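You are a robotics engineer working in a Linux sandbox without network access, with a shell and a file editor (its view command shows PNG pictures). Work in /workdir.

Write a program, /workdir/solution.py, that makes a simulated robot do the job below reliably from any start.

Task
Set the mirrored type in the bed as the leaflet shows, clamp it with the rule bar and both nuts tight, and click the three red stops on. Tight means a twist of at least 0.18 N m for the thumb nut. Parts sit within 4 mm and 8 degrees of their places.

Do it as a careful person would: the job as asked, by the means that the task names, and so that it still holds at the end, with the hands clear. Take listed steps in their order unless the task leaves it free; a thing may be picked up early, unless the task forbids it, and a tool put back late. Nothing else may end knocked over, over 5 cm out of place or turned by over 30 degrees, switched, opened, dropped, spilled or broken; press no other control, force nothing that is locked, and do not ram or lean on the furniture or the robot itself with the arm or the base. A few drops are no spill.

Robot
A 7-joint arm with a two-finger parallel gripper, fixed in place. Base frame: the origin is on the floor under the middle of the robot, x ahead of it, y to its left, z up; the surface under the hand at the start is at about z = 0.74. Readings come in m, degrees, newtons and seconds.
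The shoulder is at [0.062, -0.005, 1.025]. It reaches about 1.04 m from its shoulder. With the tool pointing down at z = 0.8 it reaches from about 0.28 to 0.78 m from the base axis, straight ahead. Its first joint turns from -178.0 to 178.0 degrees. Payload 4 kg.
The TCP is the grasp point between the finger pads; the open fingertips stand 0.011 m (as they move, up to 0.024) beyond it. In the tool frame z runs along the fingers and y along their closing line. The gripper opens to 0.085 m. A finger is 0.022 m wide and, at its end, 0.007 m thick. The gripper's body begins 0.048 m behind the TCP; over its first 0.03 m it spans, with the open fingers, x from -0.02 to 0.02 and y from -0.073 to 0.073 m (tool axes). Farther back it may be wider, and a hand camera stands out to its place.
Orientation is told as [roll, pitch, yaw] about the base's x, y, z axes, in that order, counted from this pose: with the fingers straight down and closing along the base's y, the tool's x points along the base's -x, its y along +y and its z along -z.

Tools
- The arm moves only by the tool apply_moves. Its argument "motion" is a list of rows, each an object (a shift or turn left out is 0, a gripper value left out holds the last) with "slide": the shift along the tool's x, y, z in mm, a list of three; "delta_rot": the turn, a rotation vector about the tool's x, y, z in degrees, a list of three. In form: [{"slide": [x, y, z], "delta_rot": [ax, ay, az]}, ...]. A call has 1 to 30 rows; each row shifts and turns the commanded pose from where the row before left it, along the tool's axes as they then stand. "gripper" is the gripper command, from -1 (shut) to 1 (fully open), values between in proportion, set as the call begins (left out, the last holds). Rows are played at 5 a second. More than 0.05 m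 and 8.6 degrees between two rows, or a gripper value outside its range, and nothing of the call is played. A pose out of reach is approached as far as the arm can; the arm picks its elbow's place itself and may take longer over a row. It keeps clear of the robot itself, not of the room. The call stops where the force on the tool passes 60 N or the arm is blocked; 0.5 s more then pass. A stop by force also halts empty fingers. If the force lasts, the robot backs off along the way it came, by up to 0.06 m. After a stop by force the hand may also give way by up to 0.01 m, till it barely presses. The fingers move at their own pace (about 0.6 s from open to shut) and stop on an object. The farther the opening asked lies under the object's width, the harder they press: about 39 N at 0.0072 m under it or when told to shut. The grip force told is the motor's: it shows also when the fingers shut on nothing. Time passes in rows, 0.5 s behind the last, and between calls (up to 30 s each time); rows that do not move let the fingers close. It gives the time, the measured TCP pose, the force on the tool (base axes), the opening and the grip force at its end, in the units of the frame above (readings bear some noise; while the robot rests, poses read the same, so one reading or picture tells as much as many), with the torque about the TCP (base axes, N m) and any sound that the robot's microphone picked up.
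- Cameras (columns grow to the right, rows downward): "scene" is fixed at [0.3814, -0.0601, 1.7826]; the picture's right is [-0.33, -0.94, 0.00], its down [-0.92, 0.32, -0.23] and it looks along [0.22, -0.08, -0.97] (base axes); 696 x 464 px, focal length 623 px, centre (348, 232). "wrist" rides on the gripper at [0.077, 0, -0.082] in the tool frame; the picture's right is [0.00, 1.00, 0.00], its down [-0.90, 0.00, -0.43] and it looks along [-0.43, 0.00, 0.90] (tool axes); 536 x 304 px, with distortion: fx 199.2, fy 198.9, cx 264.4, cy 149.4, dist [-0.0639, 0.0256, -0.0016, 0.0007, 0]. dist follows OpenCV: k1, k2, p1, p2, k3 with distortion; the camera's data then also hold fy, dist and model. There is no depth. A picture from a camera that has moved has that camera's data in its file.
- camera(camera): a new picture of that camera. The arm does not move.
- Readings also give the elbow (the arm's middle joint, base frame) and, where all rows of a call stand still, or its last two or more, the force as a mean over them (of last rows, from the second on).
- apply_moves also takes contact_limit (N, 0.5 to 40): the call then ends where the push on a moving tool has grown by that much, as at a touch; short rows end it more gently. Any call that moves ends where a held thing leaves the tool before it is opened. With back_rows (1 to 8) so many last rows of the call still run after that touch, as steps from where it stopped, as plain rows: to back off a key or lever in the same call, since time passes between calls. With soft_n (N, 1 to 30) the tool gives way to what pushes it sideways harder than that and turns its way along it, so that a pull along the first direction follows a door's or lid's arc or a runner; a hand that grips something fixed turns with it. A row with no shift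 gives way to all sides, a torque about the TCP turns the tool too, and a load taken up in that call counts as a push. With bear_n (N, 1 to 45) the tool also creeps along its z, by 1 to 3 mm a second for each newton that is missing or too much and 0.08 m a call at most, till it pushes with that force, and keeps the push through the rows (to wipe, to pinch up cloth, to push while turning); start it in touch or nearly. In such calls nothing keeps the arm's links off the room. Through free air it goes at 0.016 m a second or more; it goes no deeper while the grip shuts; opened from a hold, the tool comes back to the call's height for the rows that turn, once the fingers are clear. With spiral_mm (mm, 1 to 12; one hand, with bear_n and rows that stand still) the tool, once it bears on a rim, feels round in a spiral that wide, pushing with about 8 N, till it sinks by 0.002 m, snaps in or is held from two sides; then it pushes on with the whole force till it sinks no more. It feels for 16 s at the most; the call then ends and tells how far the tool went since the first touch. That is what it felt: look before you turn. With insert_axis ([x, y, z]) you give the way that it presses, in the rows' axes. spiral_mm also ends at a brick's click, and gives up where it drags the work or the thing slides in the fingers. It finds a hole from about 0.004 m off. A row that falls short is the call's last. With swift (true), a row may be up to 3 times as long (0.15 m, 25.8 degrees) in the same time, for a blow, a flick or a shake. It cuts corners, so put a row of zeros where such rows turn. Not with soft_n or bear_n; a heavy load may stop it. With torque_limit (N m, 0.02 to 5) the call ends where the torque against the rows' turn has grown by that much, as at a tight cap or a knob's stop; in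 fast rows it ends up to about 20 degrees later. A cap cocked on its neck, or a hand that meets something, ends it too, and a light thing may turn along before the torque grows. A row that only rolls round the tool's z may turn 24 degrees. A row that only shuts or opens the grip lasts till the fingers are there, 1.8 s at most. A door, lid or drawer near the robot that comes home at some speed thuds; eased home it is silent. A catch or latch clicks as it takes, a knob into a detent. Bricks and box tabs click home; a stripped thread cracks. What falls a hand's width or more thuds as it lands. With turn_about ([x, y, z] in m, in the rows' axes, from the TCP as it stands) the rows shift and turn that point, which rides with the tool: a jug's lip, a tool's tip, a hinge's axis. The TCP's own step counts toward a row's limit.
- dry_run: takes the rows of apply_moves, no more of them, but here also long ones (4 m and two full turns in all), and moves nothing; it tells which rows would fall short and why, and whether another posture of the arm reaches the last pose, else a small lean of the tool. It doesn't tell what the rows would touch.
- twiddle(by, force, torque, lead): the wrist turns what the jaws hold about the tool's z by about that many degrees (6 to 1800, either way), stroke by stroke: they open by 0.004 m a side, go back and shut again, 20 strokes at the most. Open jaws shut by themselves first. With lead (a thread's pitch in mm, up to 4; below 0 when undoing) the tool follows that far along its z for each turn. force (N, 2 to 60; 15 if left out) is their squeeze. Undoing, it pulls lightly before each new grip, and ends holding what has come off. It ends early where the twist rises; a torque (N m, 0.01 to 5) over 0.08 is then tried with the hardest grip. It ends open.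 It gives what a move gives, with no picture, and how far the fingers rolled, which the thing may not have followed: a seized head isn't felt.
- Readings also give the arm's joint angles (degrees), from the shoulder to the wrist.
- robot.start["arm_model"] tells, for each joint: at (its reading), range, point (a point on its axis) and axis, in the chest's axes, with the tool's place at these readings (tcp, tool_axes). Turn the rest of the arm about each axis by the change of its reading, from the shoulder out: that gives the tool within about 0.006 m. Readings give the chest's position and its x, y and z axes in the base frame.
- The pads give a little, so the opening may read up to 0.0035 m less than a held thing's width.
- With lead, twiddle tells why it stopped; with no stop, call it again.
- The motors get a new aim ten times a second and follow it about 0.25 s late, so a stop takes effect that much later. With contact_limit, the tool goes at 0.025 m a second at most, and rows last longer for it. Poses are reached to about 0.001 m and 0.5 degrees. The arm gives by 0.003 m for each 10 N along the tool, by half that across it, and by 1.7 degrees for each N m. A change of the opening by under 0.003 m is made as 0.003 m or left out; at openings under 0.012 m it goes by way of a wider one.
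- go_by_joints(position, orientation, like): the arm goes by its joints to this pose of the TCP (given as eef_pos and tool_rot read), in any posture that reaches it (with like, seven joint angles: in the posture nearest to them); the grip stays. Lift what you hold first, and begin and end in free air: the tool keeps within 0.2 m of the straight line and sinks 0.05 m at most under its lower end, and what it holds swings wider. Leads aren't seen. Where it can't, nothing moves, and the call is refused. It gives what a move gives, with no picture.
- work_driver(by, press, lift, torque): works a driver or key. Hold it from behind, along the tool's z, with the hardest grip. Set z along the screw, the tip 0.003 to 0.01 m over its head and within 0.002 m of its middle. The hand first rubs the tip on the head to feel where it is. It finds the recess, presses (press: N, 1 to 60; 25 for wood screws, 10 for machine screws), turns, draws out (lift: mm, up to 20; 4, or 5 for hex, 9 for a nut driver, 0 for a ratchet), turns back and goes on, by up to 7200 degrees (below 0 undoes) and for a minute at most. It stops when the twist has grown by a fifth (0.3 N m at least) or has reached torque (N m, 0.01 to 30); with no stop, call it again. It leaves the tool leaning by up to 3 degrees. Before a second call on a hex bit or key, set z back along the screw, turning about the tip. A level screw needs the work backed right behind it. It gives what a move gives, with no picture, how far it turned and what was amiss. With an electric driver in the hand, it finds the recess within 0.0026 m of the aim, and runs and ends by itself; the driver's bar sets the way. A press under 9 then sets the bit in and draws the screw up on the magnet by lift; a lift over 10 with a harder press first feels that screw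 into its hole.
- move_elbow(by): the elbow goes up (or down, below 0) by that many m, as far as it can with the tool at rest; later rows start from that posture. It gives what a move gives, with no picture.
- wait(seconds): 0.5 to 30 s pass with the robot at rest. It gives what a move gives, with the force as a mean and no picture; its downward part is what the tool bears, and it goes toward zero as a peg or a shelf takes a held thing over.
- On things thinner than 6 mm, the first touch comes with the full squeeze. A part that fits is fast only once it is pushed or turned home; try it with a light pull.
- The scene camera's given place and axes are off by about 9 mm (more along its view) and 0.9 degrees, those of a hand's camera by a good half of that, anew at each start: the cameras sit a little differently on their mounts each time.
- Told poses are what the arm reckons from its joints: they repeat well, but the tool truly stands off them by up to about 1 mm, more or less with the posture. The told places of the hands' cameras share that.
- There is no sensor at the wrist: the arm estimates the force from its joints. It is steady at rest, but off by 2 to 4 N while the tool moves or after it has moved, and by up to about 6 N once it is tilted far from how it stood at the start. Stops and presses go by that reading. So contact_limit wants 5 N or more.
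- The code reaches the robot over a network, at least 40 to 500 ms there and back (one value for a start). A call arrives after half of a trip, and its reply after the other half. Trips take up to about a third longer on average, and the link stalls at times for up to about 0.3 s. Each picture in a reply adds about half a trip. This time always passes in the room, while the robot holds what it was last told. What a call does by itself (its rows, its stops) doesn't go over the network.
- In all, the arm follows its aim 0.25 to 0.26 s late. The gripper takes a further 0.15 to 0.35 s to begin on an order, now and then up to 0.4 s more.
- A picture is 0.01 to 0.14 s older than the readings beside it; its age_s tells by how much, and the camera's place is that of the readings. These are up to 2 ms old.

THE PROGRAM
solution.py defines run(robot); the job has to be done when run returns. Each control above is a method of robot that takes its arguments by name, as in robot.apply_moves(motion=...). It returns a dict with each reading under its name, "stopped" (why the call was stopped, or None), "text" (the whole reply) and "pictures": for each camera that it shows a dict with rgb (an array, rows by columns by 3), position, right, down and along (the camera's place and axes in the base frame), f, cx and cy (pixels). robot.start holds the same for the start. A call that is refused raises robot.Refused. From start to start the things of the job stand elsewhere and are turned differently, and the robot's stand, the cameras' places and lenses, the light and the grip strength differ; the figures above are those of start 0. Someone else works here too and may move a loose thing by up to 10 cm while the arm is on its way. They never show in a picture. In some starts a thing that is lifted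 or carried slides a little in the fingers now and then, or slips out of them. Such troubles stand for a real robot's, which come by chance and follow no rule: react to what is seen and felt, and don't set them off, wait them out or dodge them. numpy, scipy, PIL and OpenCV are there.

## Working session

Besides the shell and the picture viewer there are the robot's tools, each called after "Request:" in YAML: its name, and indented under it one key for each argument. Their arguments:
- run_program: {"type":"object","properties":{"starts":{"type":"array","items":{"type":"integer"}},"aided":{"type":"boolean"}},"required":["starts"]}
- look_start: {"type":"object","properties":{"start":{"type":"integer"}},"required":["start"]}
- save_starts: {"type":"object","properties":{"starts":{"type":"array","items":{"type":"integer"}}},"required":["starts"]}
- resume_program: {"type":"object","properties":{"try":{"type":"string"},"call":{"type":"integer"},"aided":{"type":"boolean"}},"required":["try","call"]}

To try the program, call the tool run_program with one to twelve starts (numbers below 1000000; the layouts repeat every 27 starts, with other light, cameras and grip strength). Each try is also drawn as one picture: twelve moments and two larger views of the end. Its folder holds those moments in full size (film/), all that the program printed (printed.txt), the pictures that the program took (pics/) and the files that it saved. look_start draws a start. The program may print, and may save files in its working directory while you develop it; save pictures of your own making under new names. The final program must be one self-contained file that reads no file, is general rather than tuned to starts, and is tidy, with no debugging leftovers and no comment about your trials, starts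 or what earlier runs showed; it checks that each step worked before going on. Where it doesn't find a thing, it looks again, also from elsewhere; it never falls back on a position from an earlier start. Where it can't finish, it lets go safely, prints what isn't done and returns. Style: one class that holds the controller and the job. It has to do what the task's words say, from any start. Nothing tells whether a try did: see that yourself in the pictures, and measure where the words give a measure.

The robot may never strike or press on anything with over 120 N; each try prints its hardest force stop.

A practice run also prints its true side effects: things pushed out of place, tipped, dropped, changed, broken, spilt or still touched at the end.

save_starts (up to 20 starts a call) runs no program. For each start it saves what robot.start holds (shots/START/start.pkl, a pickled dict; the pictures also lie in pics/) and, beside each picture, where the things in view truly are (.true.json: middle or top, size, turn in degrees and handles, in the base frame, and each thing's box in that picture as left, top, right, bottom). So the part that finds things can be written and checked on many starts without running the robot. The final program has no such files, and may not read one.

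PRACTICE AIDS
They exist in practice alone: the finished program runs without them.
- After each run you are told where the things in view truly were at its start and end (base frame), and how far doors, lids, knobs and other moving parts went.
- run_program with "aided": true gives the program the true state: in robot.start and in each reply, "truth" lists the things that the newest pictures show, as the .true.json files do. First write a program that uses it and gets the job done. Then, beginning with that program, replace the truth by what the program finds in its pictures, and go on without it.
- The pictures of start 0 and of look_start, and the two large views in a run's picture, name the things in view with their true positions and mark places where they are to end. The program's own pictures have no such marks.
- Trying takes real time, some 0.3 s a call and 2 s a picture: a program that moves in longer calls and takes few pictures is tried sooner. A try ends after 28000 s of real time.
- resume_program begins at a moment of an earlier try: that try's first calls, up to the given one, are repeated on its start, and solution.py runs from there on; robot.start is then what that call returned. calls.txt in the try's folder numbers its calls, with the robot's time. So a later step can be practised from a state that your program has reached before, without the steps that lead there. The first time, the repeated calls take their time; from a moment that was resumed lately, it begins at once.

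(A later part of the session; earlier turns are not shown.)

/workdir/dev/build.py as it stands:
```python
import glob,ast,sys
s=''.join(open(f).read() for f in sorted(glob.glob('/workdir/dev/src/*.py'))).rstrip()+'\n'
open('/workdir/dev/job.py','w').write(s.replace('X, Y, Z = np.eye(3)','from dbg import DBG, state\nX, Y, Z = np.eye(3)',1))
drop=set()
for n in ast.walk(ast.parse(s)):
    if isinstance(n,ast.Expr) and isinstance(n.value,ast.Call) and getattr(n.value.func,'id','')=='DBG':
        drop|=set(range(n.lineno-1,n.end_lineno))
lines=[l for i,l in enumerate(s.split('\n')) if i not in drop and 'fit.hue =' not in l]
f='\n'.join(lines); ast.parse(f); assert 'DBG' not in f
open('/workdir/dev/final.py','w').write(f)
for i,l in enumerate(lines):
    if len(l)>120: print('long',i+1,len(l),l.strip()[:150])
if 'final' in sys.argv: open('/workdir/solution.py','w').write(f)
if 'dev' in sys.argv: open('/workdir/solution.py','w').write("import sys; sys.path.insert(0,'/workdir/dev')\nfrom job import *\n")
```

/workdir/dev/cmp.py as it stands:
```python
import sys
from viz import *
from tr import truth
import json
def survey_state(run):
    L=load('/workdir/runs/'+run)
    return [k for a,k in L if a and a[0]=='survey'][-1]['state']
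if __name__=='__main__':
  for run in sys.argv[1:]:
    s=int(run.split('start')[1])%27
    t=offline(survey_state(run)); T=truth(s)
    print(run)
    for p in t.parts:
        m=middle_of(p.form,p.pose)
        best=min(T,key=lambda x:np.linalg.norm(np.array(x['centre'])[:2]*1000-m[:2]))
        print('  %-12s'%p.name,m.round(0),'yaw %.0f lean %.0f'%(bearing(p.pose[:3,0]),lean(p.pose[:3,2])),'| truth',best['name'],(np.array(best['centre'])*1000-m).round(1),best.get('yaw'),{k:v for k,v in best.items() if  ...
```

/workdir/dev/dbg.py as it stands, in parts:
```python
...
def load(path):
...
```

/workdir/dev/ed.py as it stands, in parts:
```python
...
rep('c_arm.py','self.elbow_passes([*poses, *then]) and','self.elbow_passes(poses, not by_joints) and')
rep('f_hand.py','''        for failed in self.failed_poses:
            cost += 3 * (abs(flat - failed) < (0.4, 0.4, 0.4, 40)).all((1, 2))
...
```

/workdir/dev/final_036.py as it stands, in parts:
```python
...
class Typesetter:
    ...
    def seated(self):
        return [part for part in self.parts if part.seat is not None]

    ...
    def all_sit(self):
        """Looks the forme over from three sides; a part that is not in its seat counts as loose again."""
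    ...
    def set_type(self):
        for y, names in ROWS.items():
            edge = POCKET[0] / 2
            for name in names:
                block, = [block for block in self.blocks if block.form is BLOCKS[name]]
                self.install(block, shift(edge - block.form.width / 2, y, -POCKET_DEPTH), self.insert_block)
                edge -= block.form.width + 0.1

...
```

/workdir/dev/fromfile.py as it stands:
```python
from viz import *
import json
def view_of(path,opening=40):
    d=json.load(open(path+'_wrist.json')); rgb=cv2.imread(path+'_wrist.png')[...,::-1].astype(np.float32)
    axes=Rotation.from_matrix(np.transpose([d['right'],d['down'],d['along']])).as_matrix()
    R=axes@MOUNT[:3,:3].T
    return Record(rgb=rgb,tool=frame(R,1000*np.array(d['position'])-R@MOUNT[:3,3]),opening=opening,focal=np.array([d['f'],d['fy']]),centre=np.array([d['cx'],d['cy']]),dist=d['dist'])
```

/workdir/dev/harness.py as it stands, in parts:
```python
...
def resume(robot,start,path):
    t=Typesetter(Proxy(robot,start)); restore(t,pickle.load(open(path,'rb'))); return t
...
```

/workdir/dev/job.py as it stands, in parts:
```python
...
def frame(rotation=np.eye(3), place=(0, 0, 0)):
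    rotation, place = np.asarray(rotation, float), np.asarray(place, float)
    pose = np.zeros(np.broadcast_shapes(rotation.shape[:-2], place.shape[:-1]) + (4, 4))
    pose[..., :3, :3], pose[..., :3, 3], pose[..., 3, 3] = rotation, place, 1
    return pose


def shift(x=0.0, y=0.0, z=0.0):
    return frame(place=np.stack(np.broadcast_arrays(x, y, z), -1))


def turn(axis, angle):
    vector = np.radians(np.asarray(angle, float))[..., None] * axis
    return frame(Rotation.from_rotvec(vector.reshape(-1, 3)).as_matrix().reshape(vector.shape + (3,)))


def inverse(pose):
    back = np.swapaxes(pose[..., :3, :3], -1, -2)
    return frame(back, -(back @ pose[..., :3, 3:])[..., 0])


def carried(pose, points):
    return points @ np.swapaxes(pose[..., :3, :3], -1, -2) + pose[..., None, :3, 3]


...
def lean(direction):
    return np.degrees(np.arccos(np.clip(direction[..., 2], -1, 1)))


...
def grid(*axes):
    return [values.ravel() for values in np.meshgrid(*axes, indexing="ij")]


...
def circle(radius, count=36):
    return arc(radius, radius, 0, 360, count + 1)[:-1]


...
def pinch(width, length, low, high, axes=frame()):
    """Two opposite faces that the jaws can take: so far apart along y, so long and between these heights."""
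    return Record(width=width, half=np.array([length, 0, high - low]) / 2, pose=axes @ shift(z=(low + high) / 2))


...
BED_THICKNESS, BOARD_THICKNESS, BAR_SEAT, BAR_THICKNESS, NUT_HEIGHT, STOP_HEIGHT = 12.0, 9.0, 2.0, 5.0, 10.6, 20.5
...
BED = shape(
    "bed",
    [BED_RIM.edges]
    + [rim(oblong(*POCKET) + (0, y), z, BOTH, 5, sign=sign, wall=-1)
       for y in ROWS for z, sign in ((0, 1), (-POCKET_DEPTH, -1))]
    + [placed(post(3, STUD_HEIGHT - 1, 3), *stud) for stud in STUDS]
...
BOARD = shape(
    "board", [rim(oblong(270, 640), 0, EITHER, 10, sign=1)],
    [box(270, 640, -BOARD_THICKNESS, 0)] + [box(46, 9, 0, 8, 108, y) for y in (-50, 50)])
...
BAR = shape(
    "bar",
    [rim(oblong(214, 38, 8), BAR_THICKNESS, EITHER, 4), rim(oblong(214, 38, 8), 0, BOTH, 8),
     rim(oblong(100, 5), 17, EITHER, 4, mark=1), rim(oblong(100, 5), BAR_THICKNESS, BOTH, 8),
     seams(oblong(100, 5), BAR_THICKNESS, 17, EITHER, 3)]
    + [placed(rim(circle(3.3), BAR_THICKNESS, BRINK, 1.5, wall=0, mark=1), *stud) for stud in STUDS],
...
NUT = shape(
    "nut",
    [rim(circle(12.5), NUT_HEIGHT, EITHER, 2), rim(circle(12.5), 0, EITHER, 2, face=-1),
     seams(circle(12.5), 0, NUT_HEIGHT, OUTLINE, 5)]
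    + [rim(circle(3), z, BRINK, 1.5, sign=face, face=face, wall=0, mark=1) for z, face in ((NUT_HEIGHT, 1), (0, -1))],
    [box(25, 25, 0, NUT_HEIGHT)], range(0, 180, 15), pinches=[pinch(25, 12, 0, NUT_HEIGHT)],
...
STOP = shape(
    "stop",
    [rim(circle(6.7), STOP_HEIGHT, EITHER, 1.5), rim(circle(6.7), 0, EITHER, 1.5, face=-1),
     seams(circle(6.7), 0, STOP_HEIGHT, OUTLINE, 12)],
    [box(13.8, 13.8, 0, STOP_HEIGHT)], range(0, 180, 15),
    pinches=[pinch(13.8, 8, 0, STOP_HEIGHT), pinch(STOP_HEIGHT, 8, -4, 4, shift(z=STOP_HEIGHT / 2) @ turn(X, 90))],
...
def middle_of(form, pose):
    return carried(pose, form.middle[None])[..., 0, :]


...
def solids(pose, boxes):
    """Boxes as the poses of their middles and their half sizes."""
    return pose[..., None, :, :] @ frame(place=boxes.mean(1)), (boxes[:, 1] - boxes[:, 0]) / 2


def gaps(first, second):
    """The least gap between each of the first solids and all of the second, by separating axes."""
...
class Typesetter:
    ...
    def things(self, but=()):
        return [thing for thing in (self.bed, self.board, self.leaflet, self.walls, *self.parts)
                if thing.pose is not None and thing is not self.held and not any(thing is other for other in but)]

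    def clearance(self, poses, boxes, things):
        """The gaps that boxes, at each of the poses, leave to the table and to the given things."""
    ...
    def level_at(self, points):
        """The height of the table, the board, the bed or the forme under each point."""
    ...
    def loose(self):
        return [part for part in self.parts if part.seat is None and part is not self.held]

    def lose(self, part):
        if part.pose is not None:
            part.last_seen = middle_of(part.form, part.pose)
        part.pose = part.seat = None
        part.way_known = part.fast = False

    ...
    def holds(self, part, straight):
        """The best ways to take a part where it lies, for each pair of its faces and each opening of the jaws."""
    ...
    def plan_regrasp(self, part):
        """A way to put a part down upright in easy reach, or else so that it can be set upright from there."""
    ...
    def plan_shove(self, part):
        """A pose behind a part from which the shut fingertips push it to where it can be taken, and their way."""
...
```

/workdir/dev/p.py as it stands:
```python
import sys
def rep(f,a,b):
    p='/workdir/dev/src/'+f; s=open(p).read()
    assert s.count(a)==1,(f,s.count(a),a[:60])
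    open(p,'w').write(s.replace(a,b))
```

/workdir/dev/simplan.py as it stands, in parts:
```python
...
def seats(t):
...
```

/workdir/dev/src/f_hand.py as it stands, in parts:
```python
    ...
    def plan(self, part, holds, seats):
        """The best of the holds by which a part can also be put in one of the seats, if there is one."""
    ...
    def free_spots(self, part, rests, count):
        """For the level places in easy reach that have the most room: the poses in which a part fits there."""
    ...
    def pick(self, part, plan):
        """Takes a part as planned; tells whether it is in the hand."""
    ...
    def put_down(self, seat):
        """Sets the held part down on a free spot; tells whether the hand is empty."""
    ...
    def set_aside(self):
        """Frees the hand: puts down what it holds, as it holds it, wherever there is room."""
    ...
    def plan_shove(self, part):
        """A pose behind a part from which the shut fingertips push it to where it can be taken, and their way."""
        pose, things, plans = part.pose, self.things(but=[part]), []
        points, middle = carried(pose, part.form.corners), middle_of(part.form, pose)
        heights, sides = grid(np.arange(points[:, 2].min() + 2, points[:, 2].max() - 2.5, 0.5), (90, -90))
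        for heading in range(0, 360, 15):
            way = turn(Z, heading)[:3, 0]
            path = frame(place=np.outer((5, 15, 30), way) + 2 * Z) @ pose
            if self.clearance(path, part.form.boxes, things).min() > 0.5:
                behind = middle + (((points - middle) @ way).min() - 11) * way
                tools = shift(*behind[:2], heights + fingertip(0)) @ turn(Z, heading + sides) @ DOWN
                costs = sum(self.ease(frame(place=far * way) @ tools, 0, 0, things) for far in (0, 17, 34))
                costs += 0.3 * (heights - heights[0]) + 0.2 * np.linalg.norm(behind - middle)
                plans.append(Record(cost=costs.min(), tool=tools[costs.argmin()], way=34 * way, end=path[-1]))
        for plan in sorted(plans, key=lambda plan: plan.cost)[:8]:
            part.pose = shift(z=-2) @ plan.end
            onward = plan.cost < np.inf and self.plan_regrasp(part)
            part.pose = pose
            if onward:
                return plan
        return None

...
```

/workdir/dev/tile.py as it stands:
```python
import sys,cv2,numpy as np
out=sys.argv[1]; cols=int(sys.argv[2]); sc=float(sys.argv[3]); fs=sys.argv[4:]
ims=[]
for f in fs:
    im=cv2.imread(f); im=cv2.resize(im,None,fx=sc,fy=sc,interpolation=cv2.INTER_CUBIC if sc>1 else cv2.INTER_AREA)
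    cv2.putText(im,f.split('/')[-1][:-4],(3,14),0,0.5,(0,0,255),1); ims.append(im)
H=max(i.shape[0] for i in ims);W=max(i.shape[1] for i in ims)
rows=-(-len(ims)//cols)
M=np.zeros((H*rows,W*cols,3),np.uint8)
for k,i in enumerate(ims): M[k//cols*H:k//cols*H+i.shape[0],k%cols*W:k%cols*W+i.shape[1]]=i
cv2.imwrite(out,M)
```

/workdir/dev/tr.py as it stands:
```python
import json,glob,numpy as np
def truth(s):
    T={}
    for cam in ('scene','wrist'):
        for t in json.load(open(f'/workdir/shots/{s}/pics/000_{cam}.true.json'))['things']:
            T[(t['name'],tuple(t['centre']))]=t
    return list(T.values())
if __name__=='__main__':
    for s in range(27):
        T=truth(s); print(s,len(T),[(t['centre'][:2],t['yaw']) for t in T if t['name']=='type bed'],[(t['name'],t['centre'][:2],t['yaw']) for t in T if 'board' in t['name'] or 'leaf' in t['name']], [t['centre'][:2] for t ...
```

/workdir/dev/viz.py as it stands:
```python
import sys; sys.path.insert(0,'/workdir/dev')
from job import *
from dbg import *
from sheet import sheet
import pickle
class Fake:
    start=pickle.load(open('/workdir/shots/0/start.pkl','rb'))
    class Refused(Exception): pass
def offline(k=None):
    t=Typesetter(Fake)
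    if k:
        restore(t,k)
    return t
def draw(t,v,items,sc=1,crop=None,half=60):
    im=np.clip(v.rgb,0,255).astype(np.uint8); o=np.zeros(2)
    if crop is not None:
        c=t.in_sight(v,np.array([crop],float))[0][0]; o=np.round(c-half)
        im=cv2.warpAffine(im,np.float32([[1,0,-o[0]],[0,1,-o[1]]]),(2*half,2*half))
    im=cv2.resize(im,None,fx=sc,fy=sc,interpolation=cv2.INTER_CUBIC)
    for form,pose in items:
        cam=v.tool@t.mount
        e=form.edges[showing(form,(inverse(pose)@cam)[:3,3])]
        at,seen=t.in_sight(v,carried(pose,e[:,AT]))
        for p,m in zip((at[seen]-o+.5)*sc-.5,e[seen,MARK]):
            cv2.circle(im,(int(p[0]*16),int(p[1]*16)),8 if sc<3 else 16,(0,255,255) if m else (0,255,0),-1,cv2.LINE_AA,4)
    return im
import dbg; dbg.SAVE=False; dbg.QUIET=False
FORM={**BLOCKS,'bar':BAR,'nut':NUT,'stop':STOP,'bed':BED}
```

View /workdir/dev/a.png

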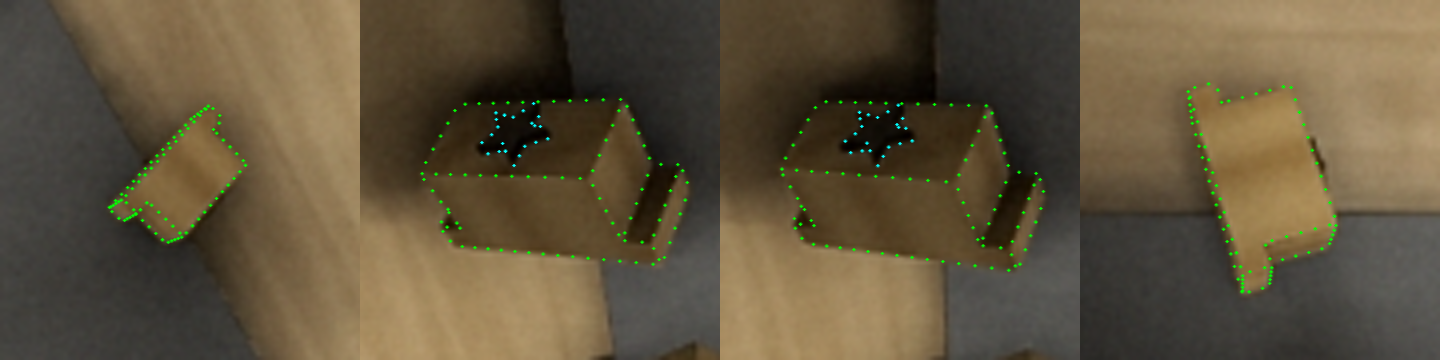

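```bash
cd /workdir/dev; cat > y2.py <<'E'
from viz import *
import time
from simplan import seats
t=offline(pickle.load(open('s238.pkl','rb'))); t.opening=40
star=t.parts[5]
def show():
    t0=time.time()
    H=t.holds(star,False)
    for h in H: print('  hold',h.width,h.opening,len(h.costs),h.costs[:3],lean(-h.tools[0][:3,2]))
    pl=t.plan_regrasp(star); print('regrasp',pl and (pl.cost,pl.width,lean(pl.seat[:3,2]),pl.seat[:3,3]),time.time()-t0)
    if not pl: print('shove',t.plan_shove(star))
show()
w=star.form.width
star.form.pinches.append(pinch(22,32,-w/2,w/2,shift(z=11)@turn(Y,90)@turn(Z,90)))
print(star.form.pinches[-1].pose)
show()
E
python y2.py; grep -n "pinches" src/*.py
```

```text
regrasp None 0.966904878616333
shove None
[[ 0. -0.  1.  0.]
 [ 1.  0.  0.  0.]
 [-0.  1.  0. 11.]
 [ 0.  0.  0.  1.]]
  hold 22 36 38 [2.57 2.7  2.81] 23.507077738919957
  hold 22 30 38 [3.93 4.07 4.17] 23.507077738919957
regrasp (np.float64(3.0798485998878125), 22, np.float64(89.99999999999999), array([407.04, 442.32, 748.8 ])) 2.4439616203308105
src/a_shapes.py:183:                 pinches=[pinch(32, width, 6, 21), pinch(42, width, 0, 6), pinch(width, 32, 0, 21, turn(Z, 90))],
src/a_shapes.py:240:    pinches=[pinch(5, 20, BAR_THICKNESS, 17), pinch(38, 20, 0, BAR_THICKNESS)]
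src/a_shapes.py:249:    [box(25, 25, 0, NUT_HEIGHT)], range(0, 180, 15), pinches=[pinch(25, 12, 0, NUT_HEIGHT)],
src/a_shapes.py:256:    pinches=[pinch(13.8, 8, 0, STOP_HEIGHT), pinch(STOP_HEIGHT, 8, -4, 4, shift(z=STOP_HEIGHT / 2) @ turn(X, 90))],
src/a_shapes.py:328:    for faces in form.pinches[:1 if straight else None]:
```

```bash
cd /workdir/dev; cat cmp.py | head -20; cat > mc.py <<'E'
# Monte Carlo of resting poses after a drop; usage: mc.py make N seed | mc.py run file [ids]
import sys,time,glob
from viz import *
from cmp import survey_state
from simplan import seats
from scipy.optimize import minimize
def surface(form):
    pts=[]
    if form is NUT: 
        return np.vstack([np.c_[circle(r,24),np.full(24,z)] for r in (12.5,8,3) for z in (0,5,NUT_HEIGHT)])
    if form is STOP:
        return np.vstack([np.c_[circle(6.9,24),np.full(24,z)] for z in np.linspace(0,STOP_HEIGHT,12)])
    for lo,hi in form.boxes:
        ax=[np.linspace(a,b,max(int((b-a)/1.5),2)) for a,b in zip(lo,hi)]
        g=np.transpose(grid(*ax)); on=(np.isclose(g,lo)|np.isclose(g,hi)).sum(1)
        pts.append(g[on>=2])
    return np.vstack(pts)
def settle(t,form,R,x,y):
    pts=surface(form)-form.middle*(1,1,.5 if form is BAR else 1)
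    def pose(a):
        Q=Rotation.from_rotvec([a[0],a[1],0]).as_matrix()@R; p=pts@Q.T+(x,y,0)
        return Q,(t.level_at(p)-p[:,2]).max()
    a=np.zeros(2)
    for s in (.3,.15,.05):
        a=minimize(lambda a:pose(a)[1],a,method='Nelder-Mead',options=dict(initial_simplex=a+s*np.array([[0,0],[1,0],[0,1]]),xatol=2e-3,fatol=.01)).x
    Q,z=pose(a); return frame(Q,(x,y,z))@shift(*-form.middle*(1,1,.5 if form is BAR else 1))
def scene(st,k):
    t=offline(st); t.opening=45; S=seats(t)
    for p,s in S[:k]: p.seat=s; p.pose=t.bed.pose@s
    return t,S[k][0],S[k][1]
def solve(t,p,seat):
    log=[]
    for it in range(5):
        pl=t.plan(p,t.holds(p,True),t.bed.pose@seat@p.form.spins)
        if pl: return True,log
        pl=t.plan_regrasp(p)
        if pl: log.append('w%.0f c%.1f>%.0f'%(pl.width,pl.cost,lean(pl.seat[:3,2]))); p.pose=pl.seat; continue
        pl=t.plan_shove(p)
        if not pl: return False,log+['NO PLAN']
        log.append('shove'); p.pose=shift(z=-2)@pl.end
    return False,log+['LOOP']
if __name__=='__main__':
  if sys.argv[1]=='make':
    rng=np.random.default_rng(int(sys.argv[3])); cases=[]
    states=[survey_state(r) for r in sorted(glob.glob('../runs/033_*')+glob.glob('../runs/035_*'))]
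    while len(cases)<int(sys.argv[2]):
        st=states[rng.integers(len(states))]; k=rng.integers(16); t,p,seat=scene(st,k)
        if p.pose is None: continue
        m=middle_of(p.form,p.pose); u=max(0,rng.uniform(-.8,1)); xy=(m+u*((t.bed.pose@seat)[:3,3]-m))[:2]+rng.normal(0,25,2)
        R=Rotation.random(random_state=rng).as_matrix() if p.form is not BAR else (turn(Z,rng.uniform(0,360))@turn(X,rng.normal(0,30)))[:3,:3]
        P=settle(t,p.form,R,*xy)
        others=[o for o in t.things(but=[p,t.board,t.bed]) if getattr(o,'seat',None) is None]
        if t.clearance(P[None]@np.eye(4),p.form.boxes,others).min()<-2.5 and p.form.kind in('block','bar'): continue
        if others and min(gaps(solids(P,p.form.boxes),solids(o.pose,o.form.boxes)).min() for o in others)<0: continue
        if gaps(solids(P,p.form.boxes),solids(t.bed.pose,BED.boxes[1:])).min()<0: continue
        if gaps(solids(P,p.form.boxes),solids(t.board.pose,BOARD.boxes[1:])).min()<0: continue
        cases.append((st,k,P))
    pickle.dump(cases,open('mc%s.pkl'%sys.argv[3],'wb'))
  else:
    cases=pickle.load(open(sys.argv[2],'rb')); ids=list(map(int,sys.argv[3:])) or range(len(cases)); bad=0
    for i in ids:
        st,k,P=cases[i]; t,p,seat=scene(st,k); p.pose=P; m=middle_of(p.form,P); t0=time.time()
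        ok,log=solve(t,p,seat); bad+=not ok
        print(i,'ok ' if ok else 'BAD',p.name,'r%.0f z%.0f'%(np.hypot(*m[:2]),m[2]-t.table),'up',P[2,:3].round(2),'bed',carried(inverse(t.bed.pose),m[None])[0,:2].round(),log,'%.1fs'%(time.time()-t0),flush=True)
    print('bad',bad,'of',len(ids))
E
python - <<'E'
from p import rep
rep('f_hand.py','way=34 * way, end=path[-1]','way=34 * way, end=path[-1]')
E
export OMP_NUM_THREADS=1 OPENBLAS_NUM_THREADS=1
(python mc.py make 250 1; timeout 500 python mc.py run mc1.pkl > mc1.txt) & (python mc.py make 250 2; timeout 500 python mc.py run mc2.pkl > mc2.txt); wait; grep -c ok mc1.txt mc2.txt; grep -i "bad" mc1.txt mc2.txt
```

```text
import sys
from viz import *
from tr import truth
import json
def survey_state(run):
    L=load('/workdir/runs/'+run)
    return [k for a,k in L if a and a[0]=='survey'][-1]['state']
if __name__=='__main__':
  for run in sys.argv[1:]:
    s=int(run.split('start')[1])%27
    t=offline(survey_state(run)); T=truth(s)
    print(run)
    for p in t.parts:
        m=middle_of(p.form,p.pose)
        best=min(T,key=lambda x:np.linalg.norm(np.array(x['centre'])[:2]*1000-m[:2]))
        print('  %-12s'%p.name,m.round(0),'yaw %.0f lean %.0f'%(bearing(p.pose[:3,0]),lean(p.pose[:3,2])),'| truth',best['name'],(np.array(best['centre'])*1000-m).round(1),best.get('yaw'),{k:v for k,v in best.items() if k not in('name','centre','yaw','size','box','handles','top')})
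mc1.txt:139
mc2.txt:149
mc1.txt:75 BAD W r737 z28 up [ 0.   -0.95 -0.32] bed [ -34. -157.] ['NO PLAN'] 6.2s
mc1.txt:138 BAD star r859 z14 up [-0.96  0.24  0.13] bed [-147. -215.] ['NO PLAN'] 1.0s
mc2.txt:37 BAD G r633 z39 up [-0.13  0.86 -0.49] bed [116.  29.] ['NO PLAN'] 11.3s
mc2.txt:51 BAD moon r631 z27 up [-0.    0.95 -0.32] bed [ 50. 209.] ['NO PLAN'] 6.9s
mc2.txt:66 BAD I r849 z11 up [ 0.  0. -1.] bed [-344.  156.] ['NO PLAN'] 1.8s
mc2.txt:96 BAD W r455 z40 up [-0.   -0.95 -0.32] bed [-47. -36.] ['NO PLAN'] 10.6s
```

```bash
cd /workdir/dev; python - <<'E'
from p import rep
rep('a_shapes.py','''                 pinches=[pinch(32, width, 6, 21), pinch(42, width, 0, 6), pinch(width, 32, 0, 21, turn(Z, 90))],
''','''                 pinches=[pinch(32, width, 6, 21), pinch(42, width, 0, 6), pinch(width, 32, 0, 21, turn(Z, 90)),
                          pinch(22, width, -16, 16, shift(z=11) @ turn(X, 90))],
''')
E
python build.py; export OMP_NUM_THREADS=1 OPENBLAS_NUM_THREADS=1
python mc.py run mc1.pkl 75 138 & python mc.py run mc2.pkl 37 51 66 96; wait; grep shove mc1.txt mc2.txt; awk '{print NF}' mc1.txt | sort -n | uniq -c; grep -h ">90" mc1.txt mc2.txt | head -50
```

```text
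37 ok  G r633 z39 up [-0.13  0.86 -0.49] bed [116.  29.] ['w22 c3.0>90', 'w32 c4.3>0'] 4.7s
75 ok  W r737 z28 up [ 0.   -0.95 -0.32] bed [ -34. -157.] ['w22 c3.4>90', 'w32 c4.5>0'] 4.9s
138 ok  star r859 z14 up [-0.96  0.24  0.13] bed [-147. -215.] ['w22 c3.1>90', 'w32 c3.8>0'] 2.2s
bad 0 of 2
51 ok  moon r631 z27 up [-0.    0.95 -0.32] bed [ 50. 209.] ['w22 c4.1>90', 'w32 c4.7>0'] 4.2s
66 BAD I r849 z11 up [ 0.  0. -1.] bed [-344.  156.] ['NO PLAN'] 1.8s
96 ok  W r455 z40 up [-0.   -0.95 -0.32] bed [-47. -36.] ['w22 c3.1>90', 'w32 c4.5>0'] 3.4s
bad 1 of 4
mc1.txt:134 ok  first nut r589 z14 up [-0. -0. -1.] bed [ -66. -109.] ['shove', 'w25 c3.7>90', 'w25 c3.7>0'] 26.6s
mc2.txt:78 ok  T r613 z22 up [-0.99  0.11 -0.02] bed [ -16. -106.] ['shove', 'w42 c2.9>90', 'w32 c4.4>0'] 5.3s
mc2.txt:101 ok  star r774 z11 up [ 0. -0. -1.] bed [253. -83.] ['shove', 'w42 c9.3>90', 'w32 c3.2>0'] 7.2s
      6 14
     29 15
     19 16
     38 17
     23 18
     17 19
      6 20
      3 21
1 ok  L r765 z16 up [ 0.93 -0.31 -0.2 ] bed [-280.  184.] ['w42 c2.4>90', 'w32 c3.2>0'] 2.0s
4 ok  second nut r580 z25 up [ 0.35  0.6  -0.72] bed [119.  19.] ['w25 c2.6>90', 'w25 c6.6>0'] 10.5s
6 ok  first stop r594 z16 up [ 0.13 -0.99 -0.  ] bed [  66. -150.] ['w14 c0.9>90', 'w14 c3.8>0'] 8.5s
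9 ok  O r534 z20 up [-0.  0. -1.] bed [181.  40.] ['w42 c2.1>90', 'w32 c3.0>0'] 4.9s
10 ok  H r496 z11 up [ 0.  0. -1.] bed [221.  81.] ['w42 c3.0>90', 'w32 c3.0>0'] 4.0s
13 ok  W r839 z19 up [ 0.  0. -1.] bed [-177. -357.] ['w42 c2.4>90', 'w32 c2.8>0'] 3.0s
16 ok  third stop r554 z19 up [-0.  0. -1.] bed [190.  -2.] ['w14 c3.7>90', 'w14 c4.4>0'] 5.9s
18 ok  second stop r665 z16 up [-0.61  0.79 -0.  ] bed [135.  65.] ['w14 c2.2>90', 'w14 c5.0>0'] 6.8s
19 ok  star r699 z29 up [-1. -0. -0.] bed [-98.  68.] ['w42 c1.4>90', 'w32 c3.1>0'] 2.1s
20 ok  L r746 z20 up [-0. -0. -1.] bed [ 54. 285.] ['w42 c2.7>90', 'w32 c3.0>0'] 2.2s
22 ok  N r730 z22 up [ 1. -0.  0.] bed [106. 313.] ['w42 c1.2>90', 'w32 c3.3>0'] 4.2s
24 ok  W r546 z32 up [-0. -0. -1.] bed [-30. -17.] ['w42 c2.7>90', 'w32 c3.4>0'] 2.9s
26 ok  first nut r460 z14 up [-0.   -0.26 -0.97] bed [-77. 120.] ['w25 c2.4>90', 'w25 c3.8>0'] 12.6s
28 ok  first stop r679 z19 up [-0. -0. -1.] bed [ 122. -280.] ['w14 c3.7>90', 'w14 c3.8>0'] 6.7s
29 ok  star r610 z50 up [-0.  0. -1.] bed [49. 32.] ['w42 c3.4>90', 'w32 c3.6>0'] 2.5s
37 ok  W r681 z26 up [-1. -0.  0.] bed [-105.  113.] ['w32 c1.9>90', 'w32 c3.8>0'] 1.8s
38 ok  first stop r597 z50 up [ 0.15  0.04 -0.99] bed [-54.  31.] ['w14 c3.0>90', 'w14 c3.8>0'] 7.7s
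41 ok  W r799 z11 up [-0.  0. -1.] bed [-345.  200.] ['w42 c2.6>90', 'w32 c2.9>0'] 1.9s
45 ok  first nut r634 z21 up [-0.92 -0.38  0.  ] bed [139.  31.] ['w25 c1.3>90', 'w25 c3.9>0'] 12.6s
47 ok  second nut r578 z26 up [ 0.  0. -1.] bed [-88. -46.] ['w25 c4.0>90', 'w25 c4.5>0'] 12.1s
51 ok  first nut r488 z30 up [ 0.19  0.25 -0.95] bed [ 88. -31.] ['w25 c3.8>90', 'w25 c3.7>0'] 12.1s
52 ok  second nut r557 z40 up [ 0.99  0.13 -0.  ] bed [-16.   2.] ['w25 c2.6>90', 'w25 c3.6>0'] 12.0s
54 ok  L r737 z19 up [-1. -0.  0.] bed [ 110. -272.] ['w42 c1.7>90', 'w32 c4.8>0'] 2.9s
55 ok  T r698 z27 up [-0.93 -0.37 -0.07] bed [-131.  -39.] ['w32 c5.8>90', 'w32 c3.5>0'] 1.9s
57 ok  G r581 z20 up [ 0. -0. -1.] bed [-64. 238.] ['w42 c2.3>90', 'w32 c3.0>0'] 2.7s
61 ok  I r667 z27 up [1. 0. 0.] bed [-87.  80.] ['w42 c1.8>90', 'w32 c4.4>0'] 4.0s
63 ok  L r717 z20 up [-0. -0. -1.] bed [-171.   69.] ['w42 c3.2>90', 'w32 c3.4>0'] 2.3s
65 ok  first nut r427 z5 up [ 0.  0. -1.] bed [ 152. -128.] ['w25 c4.2>90', 'w25 c3.8>0'] 9.3s
67 ok  first stop r792 z7 up [-0.99  0.13  0.  ] bed [372.  12.] ['w14 c1.8>90', 'w14 c3.9>0'] 5.8s
69 ok  H r608 z19 up [-0. -0. -1.] bed [-150.  -10.] ['w42 c4.2>90', 'w32 c3.1>0'] 4.5s
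73 ok  H r702 z20 up [-0.  0. -1.] bed [-244.  123.] ['w42 c2.8>90', 'w32 c3.1>0'] 6.2s
78 ok  T r616 z20 up [-0.  0. -1.] bed [-253.   -7.] ['w42 c2.4>90', 'w32 c3.1>0'] 2.2s
79 ok  first stop r539 z7 up [ 0.13 -0.99  0.  ] bed [ -39. -331.] ['w14 c1.5>90', 'w14 c3.9>0'] 4.8s
80 ok  G r534 z30 up [-0.8   0.58 -0.15] bed [-44.  91.] ['w42 c2.6>90', 'w32 c3.7>0'] 2.1s
81 ok  L r546 z20 up [-0.  0. -1.] bed [-193.  -53.] ['w42 c2.7>90', 'w32 c3.4>0'] 2.3s
86 ok  T r453 z32 up [ 1. -0. -0.] bed [-44.  -5.] ['w32 c5.5>90', 'w32 c3.1>0'] 2.1s
89 ok  G r607 z51 up [-0. -0. -1.] bed [32. 31.] ['w42 c3.3>90', 'w32 c3.1>0'] 3.2s
90 ok  O r545 z20 up [-0. -0. -1.] bed [-158.  -15.] ['w42 c3.4>90', 'w32 c3.7>0'] 6.1s
91 ok  N r801 z17 up [ 0.3  -0.21 -0.93] bed [-390.  118.] ['w42 c1.8>90', 'w32 c3.0>0'] 4.7s
95 ok  first stop r710 z16 up [-0.61  0.79 -0.  ] bed [-197.  190.] ['w14 c0.9>90', 'w14 c4.3>0'] 8.7s
98 ok  first stop r497 z16 up [-0.61 -0.79 -0.  ] bed [126.  79.] ['w20 c1.4>90', 'w14 c3.8>0'] 7.9s
101 ok  T r553 z19 up [-0. -0. -1.] bed [-180.  -40.] ['w42 c3.3>90', 'w32 c3.4>0'] 2.9s
104 ok  second stop r480 z16 up [-0.13 -0.99 -0.  ] bed [199. -79.] ['w14 c1.0>90', 'w14 c3.9>0'] 6.4s
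112 ok  first nut r706 z12 up [-0.92  0.38 -0.  ] bed [354.  72.] ['w25 c0.3>90', 'w25 c3.6>0'] 10.1s
114 ok  second nut r598 z14 up [ 0.  0. -1.] bed [-281.   66.] ['w25 c3.7>90', 'w25 c3.9>0'] 10.5s
115 ok  first nut r595 z14 up [ 0. -0. -1.] bed [164.  25.] ['w25 c5.5>90', 'w25 c6.3>0'] 12.5s
117 ok  first stop r530 z16 up [ 0.13  0.99 -0.  ] bed [ 80. 103.] ['w20 c1.6>90', 'w14 c3.9>0'] 8.2s
118 ok  second nut r627 z14 up [-0.  0. -1.] bed [-81. 351.] ['w25 c3.6>90', 'w25 c4.0>0'] 10.1s
120 ok  first stop r555 z33 up [-0.91  0.4   0.  ] bed [ 84. -22.] ['w20 c2.5>90', 'w14 c4.2>0'] 7.7s
123 ok  W r680 z26 up [-1. -0.  0.] bed [ -77. -207.] ['w42 c1.2>90', 'w32 c3.2>0'] 2.7s
```

```bash
cd /workdir/dev; python - <<'E'
s=open('mc.py').read()
s=s.replace("        R=Rotation.random","        if int(sys.argv[3])>=10 and (np.hypot(*xy)<800 or np.hypot(*m[:2])<800): continue\n        R=Rotation.random")
open('mc.py','w').write(s)
E
export OMP_NUM_THREADS=1 OPENBLAS_NUM_THREADS=1
(python mc.py make 120 10; timeout 520 python mc.py run mc10.pkl > mc10.txt) & (python mc.py make 120 11; timeout 520 python mc.py run mc11.pkl > mc11.txt); wait; grep -c ok mc10.txt mc11.txt; grep -i "bad\|shove" mc10.txt mc11.txt
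```

```text
mc10.txt:109
mc11.txt:109
mc10.txt:11 BAD N r839 z16 up [ 0.    0.38 -0.93] bed [ 48. 388.] ['NO PLAN'] 2.5s
mc10.txt:26 BAD O r852 z11 up [ 0. -0. -1.] bed [-252. -246.] ['NO PLAN'] 1.7s
mc10.txt:38 BAD W r852 z20 up [-0. -0. -1.] bed [-287.  129.] ['NO PLAN'] 1.5s
mc10.txt:55 BAD I r877 z19 up [ 0.   -0.95 -0.32] bed [-341.  190.] ['NO PLAN'] 3.0s
mc10.txt:56 BAD rule bar r824 z14 up [-0.03 -0.12  0.99] bed [-64. 199.] ['NO PLAN'] 1.4s
mc10.txt:57 BAD rule bar r853 z15 up [ 0.04 -0.09  0.99] bed [  7. 283.] ['NO PLAN'] 1.2s
mc10.txt:65 BAD W r872 z20 up [ 0. -0. -1.] bed [-295.  161.] ['NO PLAN'] 1.6s
mc10.txt:74 ok  rule bar r802 z13 up [-0.    0.25  0.97] bed [ 46. 199.] ['shove', 'w27 c2.7>20'] 9.6s
mc10.txt:75 BAD I r845 z19 up [ 0.    0.95 -0.32] bed [  23. -344.] ['NO PLAN'] 2.9s
mc10.txt:90 BAD star r881 z11 up [-0.  0. -1.] bed [-34. 313.] ['NO PLAN'] 1.8s
mc10.txt:102 BAD H r819 z15 up [ 0.36 -0.04 -0.93] bed [ 253. -174.] ['NO PLAN'] 2.1s
mc10.txt:103 BAD star r919 z19 up [ 0.   -0.95 -0.32] bed [-258.  230.] ['NO PLAN'] 2.3s
mc10.txt:bad 11 of 120
mc11.txt:17 BAD I r858 z19 up [-0.   -0.95 -0.32] bed [  10. -352.] ['NO PLAN'] 2.8s
mc11.txt:25 BAD star r887 z11 up [-0.  0. -1.] bed [-21. 318.] ['NO PLAN'] 1.1s
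mc11.txt:45 BAD W r866 z11 up [ 0. -0. -1.] bed [-10. 438.] ['NO PLAN'] 1.2s
mc11.txt:46 BAD I r911 z11 up [ 0.  0. -1.] bed [-386.  202.] ['NO PLAN'] 2.2s
mc11.txt:49 BAD O r833 z16 up [-0.14 -0.22 -0.97] bed [-208. -288.] ['NO PLAN'] 2.2s
mc11.txt:57 BAD W r909 z19 up [-0.59  0.   -0.81] bed [-332.  167.] ['NO PLAN'] 1.0s
mc11.txt:61 BAD I r864 z6 up [-1.  0. -0.] bed [  -5. -348.] ['NO PLAN'] 1.2s
mc11.txt:82 BAD W r908 z15 up [-0.    0.35 -0.94] bed [-308.  195.] ['NO PLAN'] 1.7s
mc11.txt:97 BAD W r891 z16 up [ 0.19  0.19 -0.96] bed [-331.  162.] ['NO PLAN'] 1.4s
mc11.txt:101 BAD I r849 z11 up [ 0. -0. -1.] bed [  18. -345.] ['NO PLAN'] 2.2s
mc11.txt:111 BAD W r987 z11 up [ 0.  0. -1.] bed [394. 312.] ['NO PLAN'] 1.3s
mc11.txt:bad 11 of 120
```

```bash
cd /workdir/dev; grep -n "def plan_regrasp" -A22 src/f_hand.py; grep -n "def make_room" -A24 src/f_hand.py
```

```text
89:    def plan_regrasp(self, part):
90-        """A way to put a part down upright in easy reach, or else so that it can be set upright from there."""
91-        holds, pose = self.holds(part, False), part.pose
92-        plan, detours = self.plan_upright(part, holds), []
93-        if plan:
94-            return plan
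95-        for seats in self.free_spots(part, part.form.rests[1:3], 3):
96-            plans = filter(None, (self.plan(part, holds, some) for some in np.array_split(seats, min(len(seats), 8))))
97-            for plan in sorted(plans, key=lambda plan: plan.cost)[:3]:
98-                part.pose = plan.seat
99-                onward = self.plan_upright(part, self.holds(part, False))
100-                part.pose = pose
101-                if onward:
102-                    return plan
103-                detours.append(plan)
104-        return detours[0] if detours else None
105-
106-    def last_look(self, part):
107-        """Looks at a part from just over it; gives how far it lies off, or None if it is not as thought."""
108-        view, others = self.picture(), self.things(but=[part])
109-        guesses = [(part.form, part.pose)]
110-        if part.form.kind == "block" and lean(part.pose[:3, 2]) < 45:
111-            guesses += [(block.form, part.pose @ turn(Z, spin)) for block in self.blocks if block.seat is None
281:    def make_room(self, part):
282-        """Pushes a part that the jaws can't get at into the open, or else moves its nearest neighbour away."""
283-        shove = self.plan_shove(part)
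284-        others = [other for other in self.loose() if other is not part and other.pose is not None]
285-        DBG('shove', part.name, shove and (round(shove.cost, 1), shove.way.round(), shove.tool[:3, 3].round(1)))
286-        if shove:
287-            self.set_opening(0)
288-            if self.travel(shift(z=30) @ shove.tool, [shove.tool]):
289-                self.untouched = False
290-                if self.lower(shove.tool[2, 3] + 0.8) < 1.5:
291-                    self.nudge(shove.way, 2, contact_limit=9)
292-                DBG('shoved', self.tool[:3, 3].round(1), self.reply['stopped'])
293-                self.nudge(30 * Z - 0.1 * shove.way, 8)
294-            self.set_opening(40)
295-        elif others:
296-            other = min(others, key=lambda other: self.clearance(part.pose[None], part.form.boxes, [other]).min())
297-            plan = self.plan_regrasp(other)
298-            if plan and self.pick(other, plan) and not self.put_down(plan.seat):
299-                self.set_aside()
300-        self.lose(part)
301-
```

```bash
cd /workdir/dev; python - <<'E'
from p import rep
rep('f_hand.py','''        for seats in self.free_spots(part, part.form.rests[1:3], 3):
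            plans = filter(None, (self.plan(part, holds, some) for some in np.array_split(seats, min(len(seats), 8))))
''','''        on_its_side, otherwise = (self.free_spots(part, part.form.rests[some], 3) for some in np.s_[1:3, 3:])
        for seats in itertools.chain(on_its_side, otherwise):
            plans = filter(None, (self.plan(part, holds, some) for some in np.array_split(seats, min(len(seats), 8))))
''')
rep('f_hand.py','''        others = [other for other in self.loose() if other is not part and other.pose is not None]
        DBG('shove\'''','''        DBG('shove\'''')
rep('f_hand.py','''        elif others:
            other = min(others, key=lambda other: self.clearance(part.pose[None], part.form.boxes, [other]).min())
            plan = self.plan_regrasp(other)
            if plan and self.pick(other, plan) and not self.put_down(plan.seat):
                self.set_aside()
        self.lose(part)
''','''        else:
            for other in self.neighbours(part):
                plan = self.plan_regrasp(other)
                if plan:
                    if self.pick(other, plan) and not self.put_down(plan.seat):
                        self.set_aside()
                    break
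        self.lose(part)
''')
rep('f_hand.py','''    def make_room(self, part):
        """Pushes a part that the jaws can't get at into the open, or else moves its nearest neighbour away."""
''','''    def neighbours(self, part):
        """The loose parts that lie near enough to be in the hand's way, the nearest first."""
        others = [other for other in self.loose() if other is not part and other.pose is not None]
        own = solids(part.pose, part.form.boxes)
        apart = [gaps(own, solids(other.pose, other.form.boxes)).min() for other in others]
        return [others[k] for k in np.argsort(apart) if apart[k] < 60]

    def make_room(self, part):
        """Pushes a part that the jaws can't get at into the open, or else moves a neighbour away."""
''')
E
python build.py; export OMP_NUM_THREADS=1 OPENBLAS_NUM_THREADS=1
python mc.py run mc10.pkl $(grep BAD mc10.txt | cut -d' ' -f1) > o1.txt & python mc.py run mc11.pkl $(grep BAD mc11.txt | cut -d' ' -f1) > o2.txt; wait; cat o1.txt o2.txt
```

```text
11 ok  N r839 z16 up [ 0.    0.38 -0.93] bed [ 48. 388.] ['w26 c2.3>108', 'w26 c5.2>0'] 6.8s
26 ok  O r852 z11 up [ 0. -0. -1.] bed [-252. -246.] ['w27 c2.2>180', 'w42 c3.2>90', 'w32 c3.0>0'] 23.8s
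38 ok  W r852 z20 up [-0. -0. -1.] bed [-287.  129.] ['w34 c2.3>108', 'w34 c5.2>0'] 7.7s
55 ok  I r877 z19 up [ 0.   -0.95 -0.32] bed [-341.  190.] ['w13 c1.3>108', 'w13 c3.7>0'] 6.7s
56 BAD rule bar r824 z14 up [-0.03 -0.12  0.99] bed [-64. 199.] ['NO PLAN'] 1.6s
57 BAD rule bar r853 z15 up [ 0.04 -0.09  0.99] bed [  7. 283.] ['NO PLAN'] 1.4s
65 ok  W r872 z20 up [ 0. -0. -1.] bed [-295.  161.] ['w34 c2.3>108', 'w34 c4.1>0'] 10.8s
75 ok  I r845 z19 up [ 0.    0.95 -0.32] bed [  23. -344.] ['w22 c1.9>108', 'w13 c5.0>0'] 10.6s
90 ok  star r881 z11 up [-0.  0. -1.] bed [-34. 313.] ['w16 c2.7>180', 'w42 c3.7>90', 'w32 c3.6>0'] 11.3s
102 ok  H r819 z15 up [ 0.36 -0.04 -0.93] bed [ 253. -174.] ['w42 c2.3>180', 'w42 c2.3>90', 'w32 c3.3>0'] 22.5s
103 ok  star r919 z19 up [ 0.   -0.95 -0.32] bed [-258.  230.] ['w22 c5.9>108', 'w16 c4.4>0'] 5.2s
bad 2 of 11
17 ok  I r858 z19 up [-0.   -0.95 -0.32] bed [  10. -352.] ['w13 c1.3>108', 'w13 c7.1>0'] 10.0s
25 ok  star r887 z11 up [-0.  0. -1.] bed [-21. 318.] ['w16 c2.4>180', 'w42 c3.7>90', 'w32 c3.6>0'] 11.4s
45 ok  W r866 z11 up [ 0. -0. -1.] bed [-10. 438.] ['w34 c2.3>180', 'w42 c3.4>90', 'w32 c3.0>0'] 11.4s
46 ok  I r911 z11 up [ 0.  0. -1.] bed [-386.  202.] ['w13 c2.4>180', 'w42 c4.0>90', 'w32 c4.2>0'] 22.9s
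49 ok  O r833 z16 up [-0.14 -0.22 -0.97] bed [-208. -288.] ['w27 c2.2>180', 'w42 c3.2>90', 'w32 c3.0>0'] 22.2s
57 ok  W r909 z19 up [-0.59  0.   -0.81] bed [-332.  167.] ['w42 c2.1>180', 'w42 c2.6>90', 'w32 c3.1>0'] 11.4s
61 BAD I r864 z6 up [-1.  0. -0.] bed [  -5. -348.] ['NO PLAN'] 1.3s
82 ok  W r908 z15 up [-0.    0.35 -0.94] bed [-308.  195.] ['w34 c1.9>108', 'w34 c4.2>0'] 3.0s
97 ok  W r891 z16 up [ 0.19  0.19 -0.96] bed [-331.  162.] ['w34 c2.3>108', 'w34 c3.9>0'] 4.2s
101 ok  I r849 z11 up [ 0. -0. -1.] bed [  18. -345.] ['w42 c1.6>180', 'w42 c4.3>90', 'w32 c4.5>0'] 28.0s
111 BAD W r987 z11 up [ 0.  0. -1.] bed [394. 312.] ['NO PLAN'] 1.3s
bad 2 of 11
```

```bash
cd /workdir/dev
cat > /workdir/solution.py <<'E'
import sys; sys.path.insert(0,'/workdir/dev')
from harness import *
def run(robot):
    t=resume(robot,0,'/workdir/dev/s238.pkl'); t.untouched=False; t.survey=lambda:None
    t.lose(t.parts[5])
    t.set_type()
    t.all_sit()
    print([p.name for p in t.seated()])
E
sed -n 308,316p ../runs/037_start238/calls.txt
```

```text
308 470.5 s dry_run
309 472.4 s apply_moves
310 472.6 s dry_run
311 479.2 s apply_moves
312 480.3 s apply_moves
313 480.4 s camera
314 480.6 s dry_run
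315 484.6 s apply_moves
316 484.8 s camera
```

Request:
resume_program:
  try: "037_start238"
  call: 312

```text
start 238: the program ran to its end; ended at 851 s after 243 calls; force stops 0; side effects: none; picture: runs/038_start238/film.png
truly, at the start (base frame, m): type bed middle [0.553, 0.225, 0.764], turned -90.0 degrees; letter n block middle [0.574, 0.564, 0.757], turned 124.0 degrees; letter i block middle [0.452, 0.44, 0.759], turned 91.0 degrees; letter g block middle [0.614, 0.074, 0.761], turned 101.0 degrees; letter h block middle [0.65, 0.417, 0.761], turned -143.0 degrees; letter t block middle [0.431, 0.381, 0.751], turned -9.0 degrees; star block middle [0.786, 0.445, 0.752], turned 57.0 degrees; letter o block middle [0.502, 0.498, 0.761], turned -151.0 degrees; letter w block middle [0.713, 0.517, 0.761], turned 129.0 degrees; letter l block middle [0.495, 0.574, 0.749], turned -36.0 degrees; moon block middle [0.59, 0.449, 0.761], turned -48.0 degrees; brass rule bar middle [0.701, 0.225, 0.766], turned -90.0 degrees; thumb nut middle [0.556, -0.01, 0.754], turned -94.0 degrees; thumb nut middle [0.537, -0.085, 0.754], turned 157.0 degrees; lay stop middle [0.668, -0.019, 0.756], turned -119.0 degrees; lay stop middle [0.488, -0.065, 0.756], turned 133.0 degrees
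truly, at the end (base frame, m): type bed middle [0.554, 0.225, 0.764], turned -90.0 degrees; letter n block middle [0.589, 0.181, 0.769], turned 90.0 degrees; letter i block middle [0.59, 0.201, 0.769], turned 90.0 degrees; letter g block middle [0.59, 0.219, 0.769], turned -90.0 degrees; letter h block middle [0.59, 0.244, 0.769], turned -90.0 degrees; letter t block middle [0.589, 0.267, 0.769], turned -90.0 degrees; star block middle [0.518, 0.176, 0.769], turned -90.0 degrees; letter o block middle [0.518, 0.198, 0.769], turned 90.0 degrees; letter w block middle [0.517, 0.228, 0.769], turned -90.0 degrees; letter l block middle [0.518, 0.255, 0.769], turned -90.0 degrees; moon block middle [0.518, 0.272, 0.769], turned -90.0 degrees; brass rule bar middle [0.701, 0.225, 0.766], turned -90.0 degrees; thumb nut middle [0.556, -0.01, 0.754], turned -94.0 degrees; thumb nut middle [0.537, -0.085, 0.754], turned 157.0 degrees; lay stop middle [0.488, -0.065, 0.756], turned 132.0 degrees; lay stop middle [0.517, 0.004, 0.756], turned -158.0 degrees
['N', 'I', 'G', 'H', 'T', 'star', 'O', 'W', 'L', 'moon']
```

```bash
cd /workdir; cut -c1-200 runs/038_start238/dbg.txt | head -40; cd runs/038_start238/pics; python /workdir/dev/tile.py /workdir/dev/a.png 4 0.75 $(ls *_wrist.png | sort -n | sed -n 2,17p)
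```

```text
seek star [735.99 415.21 740.85]
doubt star [734.7 414.9 755.2] y6 t93 p7.3 s0.75 m0.66 n197 h[0.2  0.62] | star [734.7 414.9 755.1] y6 t93 p7.2 s0.74 m0.67 n197 h[0.2  0.62] | moon [734.7 414.8 755.9] y-172 t93 p6.7 s0.70 m0.32 n195
peak [734. 426. 757.] star [735.  415.1 755.4] y-1 t96 p8.7 s0.73 m0.71 n308 h[0.2  0.63] | star [735.  415.1 755.4] y-1 t96 p8.7 s0.73 m0.71 n308 h[0.2  0.63]
regrasp star (np.float64(3.1), 22, np.float64(24.0), array([407., 442., 749.]), np.float64(90.0))
hover star [-0.03  0.67  0.06 -0.19  0.01 -0.38] 0 star [734.4 414.8 755.6] y-0 t96 p4.9 s0.74 m0.00 n79
closed [-0.24 -0.48  0.18  0.12  0.05 -0.28] 23.1 22
held [-0.79 -0.23 -0.57  0.2  -0.44  0.22] star [399.6 435.6 778.8] y-128 t90 p3.2 s0.64 m0.00 n43
put -0.8 [ 2.  -0.8  1.3]
regrasp star (np.float64(4.3), 32, np.float64(30.0), array([399., 436., 741.]), np.float64(0.0))
hover star [ 0.14 -0.91 -0.28 -0.42 -1.02  0.02] 0 star [400.  435.  748.8] y-141 t91 p5.3 s0.74 m0.60 n99
closed [ 0.51  0.28 -0.08 -0.25 -0.    0.09] 31.8 32
held [-0.37 -0.15 -1.1  -0.4  -0.09  0.07] star [399.6 434.9 779.3] y140 t0 p4.5 s0.70 m0.64 n78
put -0.7 [-0.7  0.   2.2]
hover star [ 0.75  0.05 -0.12 -0.53  0.91  0.23] 3.5 star [398.3 436.4 751.2] y140 t1 p5.3 s0.73 m0.76 n99
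closed [-0.18  0.22  0.72 -0.1  -0.3  -0.3 ] 31.8 32
held [-0.03 -0.15 -0.05  0.04  0.73  0.01] star [517.  177.3 795.6] y-90 t1 p4.5 s0.72 m0.62 n72
bed [ 0.47 -0.91  0.37  0.01 -0.    0.05] 0.75 222
lowered -0.1 [ 2.22  0.05  0.05 -0.13 -0.42  0.23] [-1.8 -0.9  2.6]
closed up [ 0.94 -1.15  0.64  0.24  0.08  0.2 ] [-1.9  1.5  0.9]
sits star [ 0.41 -0.89  0.38  0.23  0.12  0.06] star [516.6 176.8 768.8] y-90 t0 p5.7 s0.77 m0.76 n99
DONE star 603.0
hover O [-0.3   0.83 -0.21  0.52 -0.37 -0.35] 3.3 O [501.4 498.2 760.5] y29 t0 p7.8 s0.84 m0.91 n155
closed [-0.21 -0.77  0.01 -0.19  0.39 -0.02] 31.8 32
held [-0.89  0.04  0.02  0.09 -0.02  0.05] O [517.2 199.6 795. ] y-90 t0 p6.2 s0.74 m0.75 n139
bed [-0.25 -0.5  -0.09 -0.    0.   -0.03] 0.8 181
lowered 0.5 [-0.79  0.   -0.46 -0.1  -0.03  0.23] [-0.6 -2.1  4.2]
closed up [ 0.56 -0.72  0.5  -0.01  0.33 -0.15] [-0.5  2.9  3.2]
sits O [ 0.37 -0.58  0.29  0.45 -0.61 -0.42] O [516.6 198.7 768.7] y-90 t1 p6.6 s0.79 m0.90 n129
DONE O 633.6
regrasp W (np.float64(2.2), 34.0, np.float64(30.0), array([414., 451., 741.]), np.float64(0.0))
hover W [ 0.55  0.36 -0.43  0.12 -0.18 -0.01] 2.5 W [712.1 517.2 760.6] y129 t0 p6.6 s0.74 m0.69 n164
closed [-0.02 -0.14 -0.93  0.06 -0.04  0.2 ] 33.9 34.0
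held [ 0.19  0.25 -1.07  0.48 -0.75  0.15] W [413.9 451.3 779.6] y40 t1 p5.3 s0.63 m0.62 n163
put -0.2 [-0.4  0.5  0.8]
hover W [-0.12 -0.36  0.32 -0.14 -0.1   0.16] 3.8 W [414.2 449.4 751.7] y40 t0 p7.4 s0.75 m0.74 n193
closed [-0.73  0.4  -0.28  0.1  -0.1  -0.1 ] 31.8 32
held [-0.46  0.16  0.19 -0.06  0.32 -0.  ] W [518.5 229.9 795.5] y-90 t0 p5.2 s0.63 m0.53 n165
bed [ 0.05 -0.46 -0.01 -0.    0.   -0.  ] 0.81 126
lowered 0.1 [-0.22  0.04 -0.1   0.04  0.03  0.2 ] [-1.2 -1.8  2.6]
closed up [ 0.57 -0.26  0.19 -0.06  0.07 -0.2 ] [-1.3  1.4  0.3]
```

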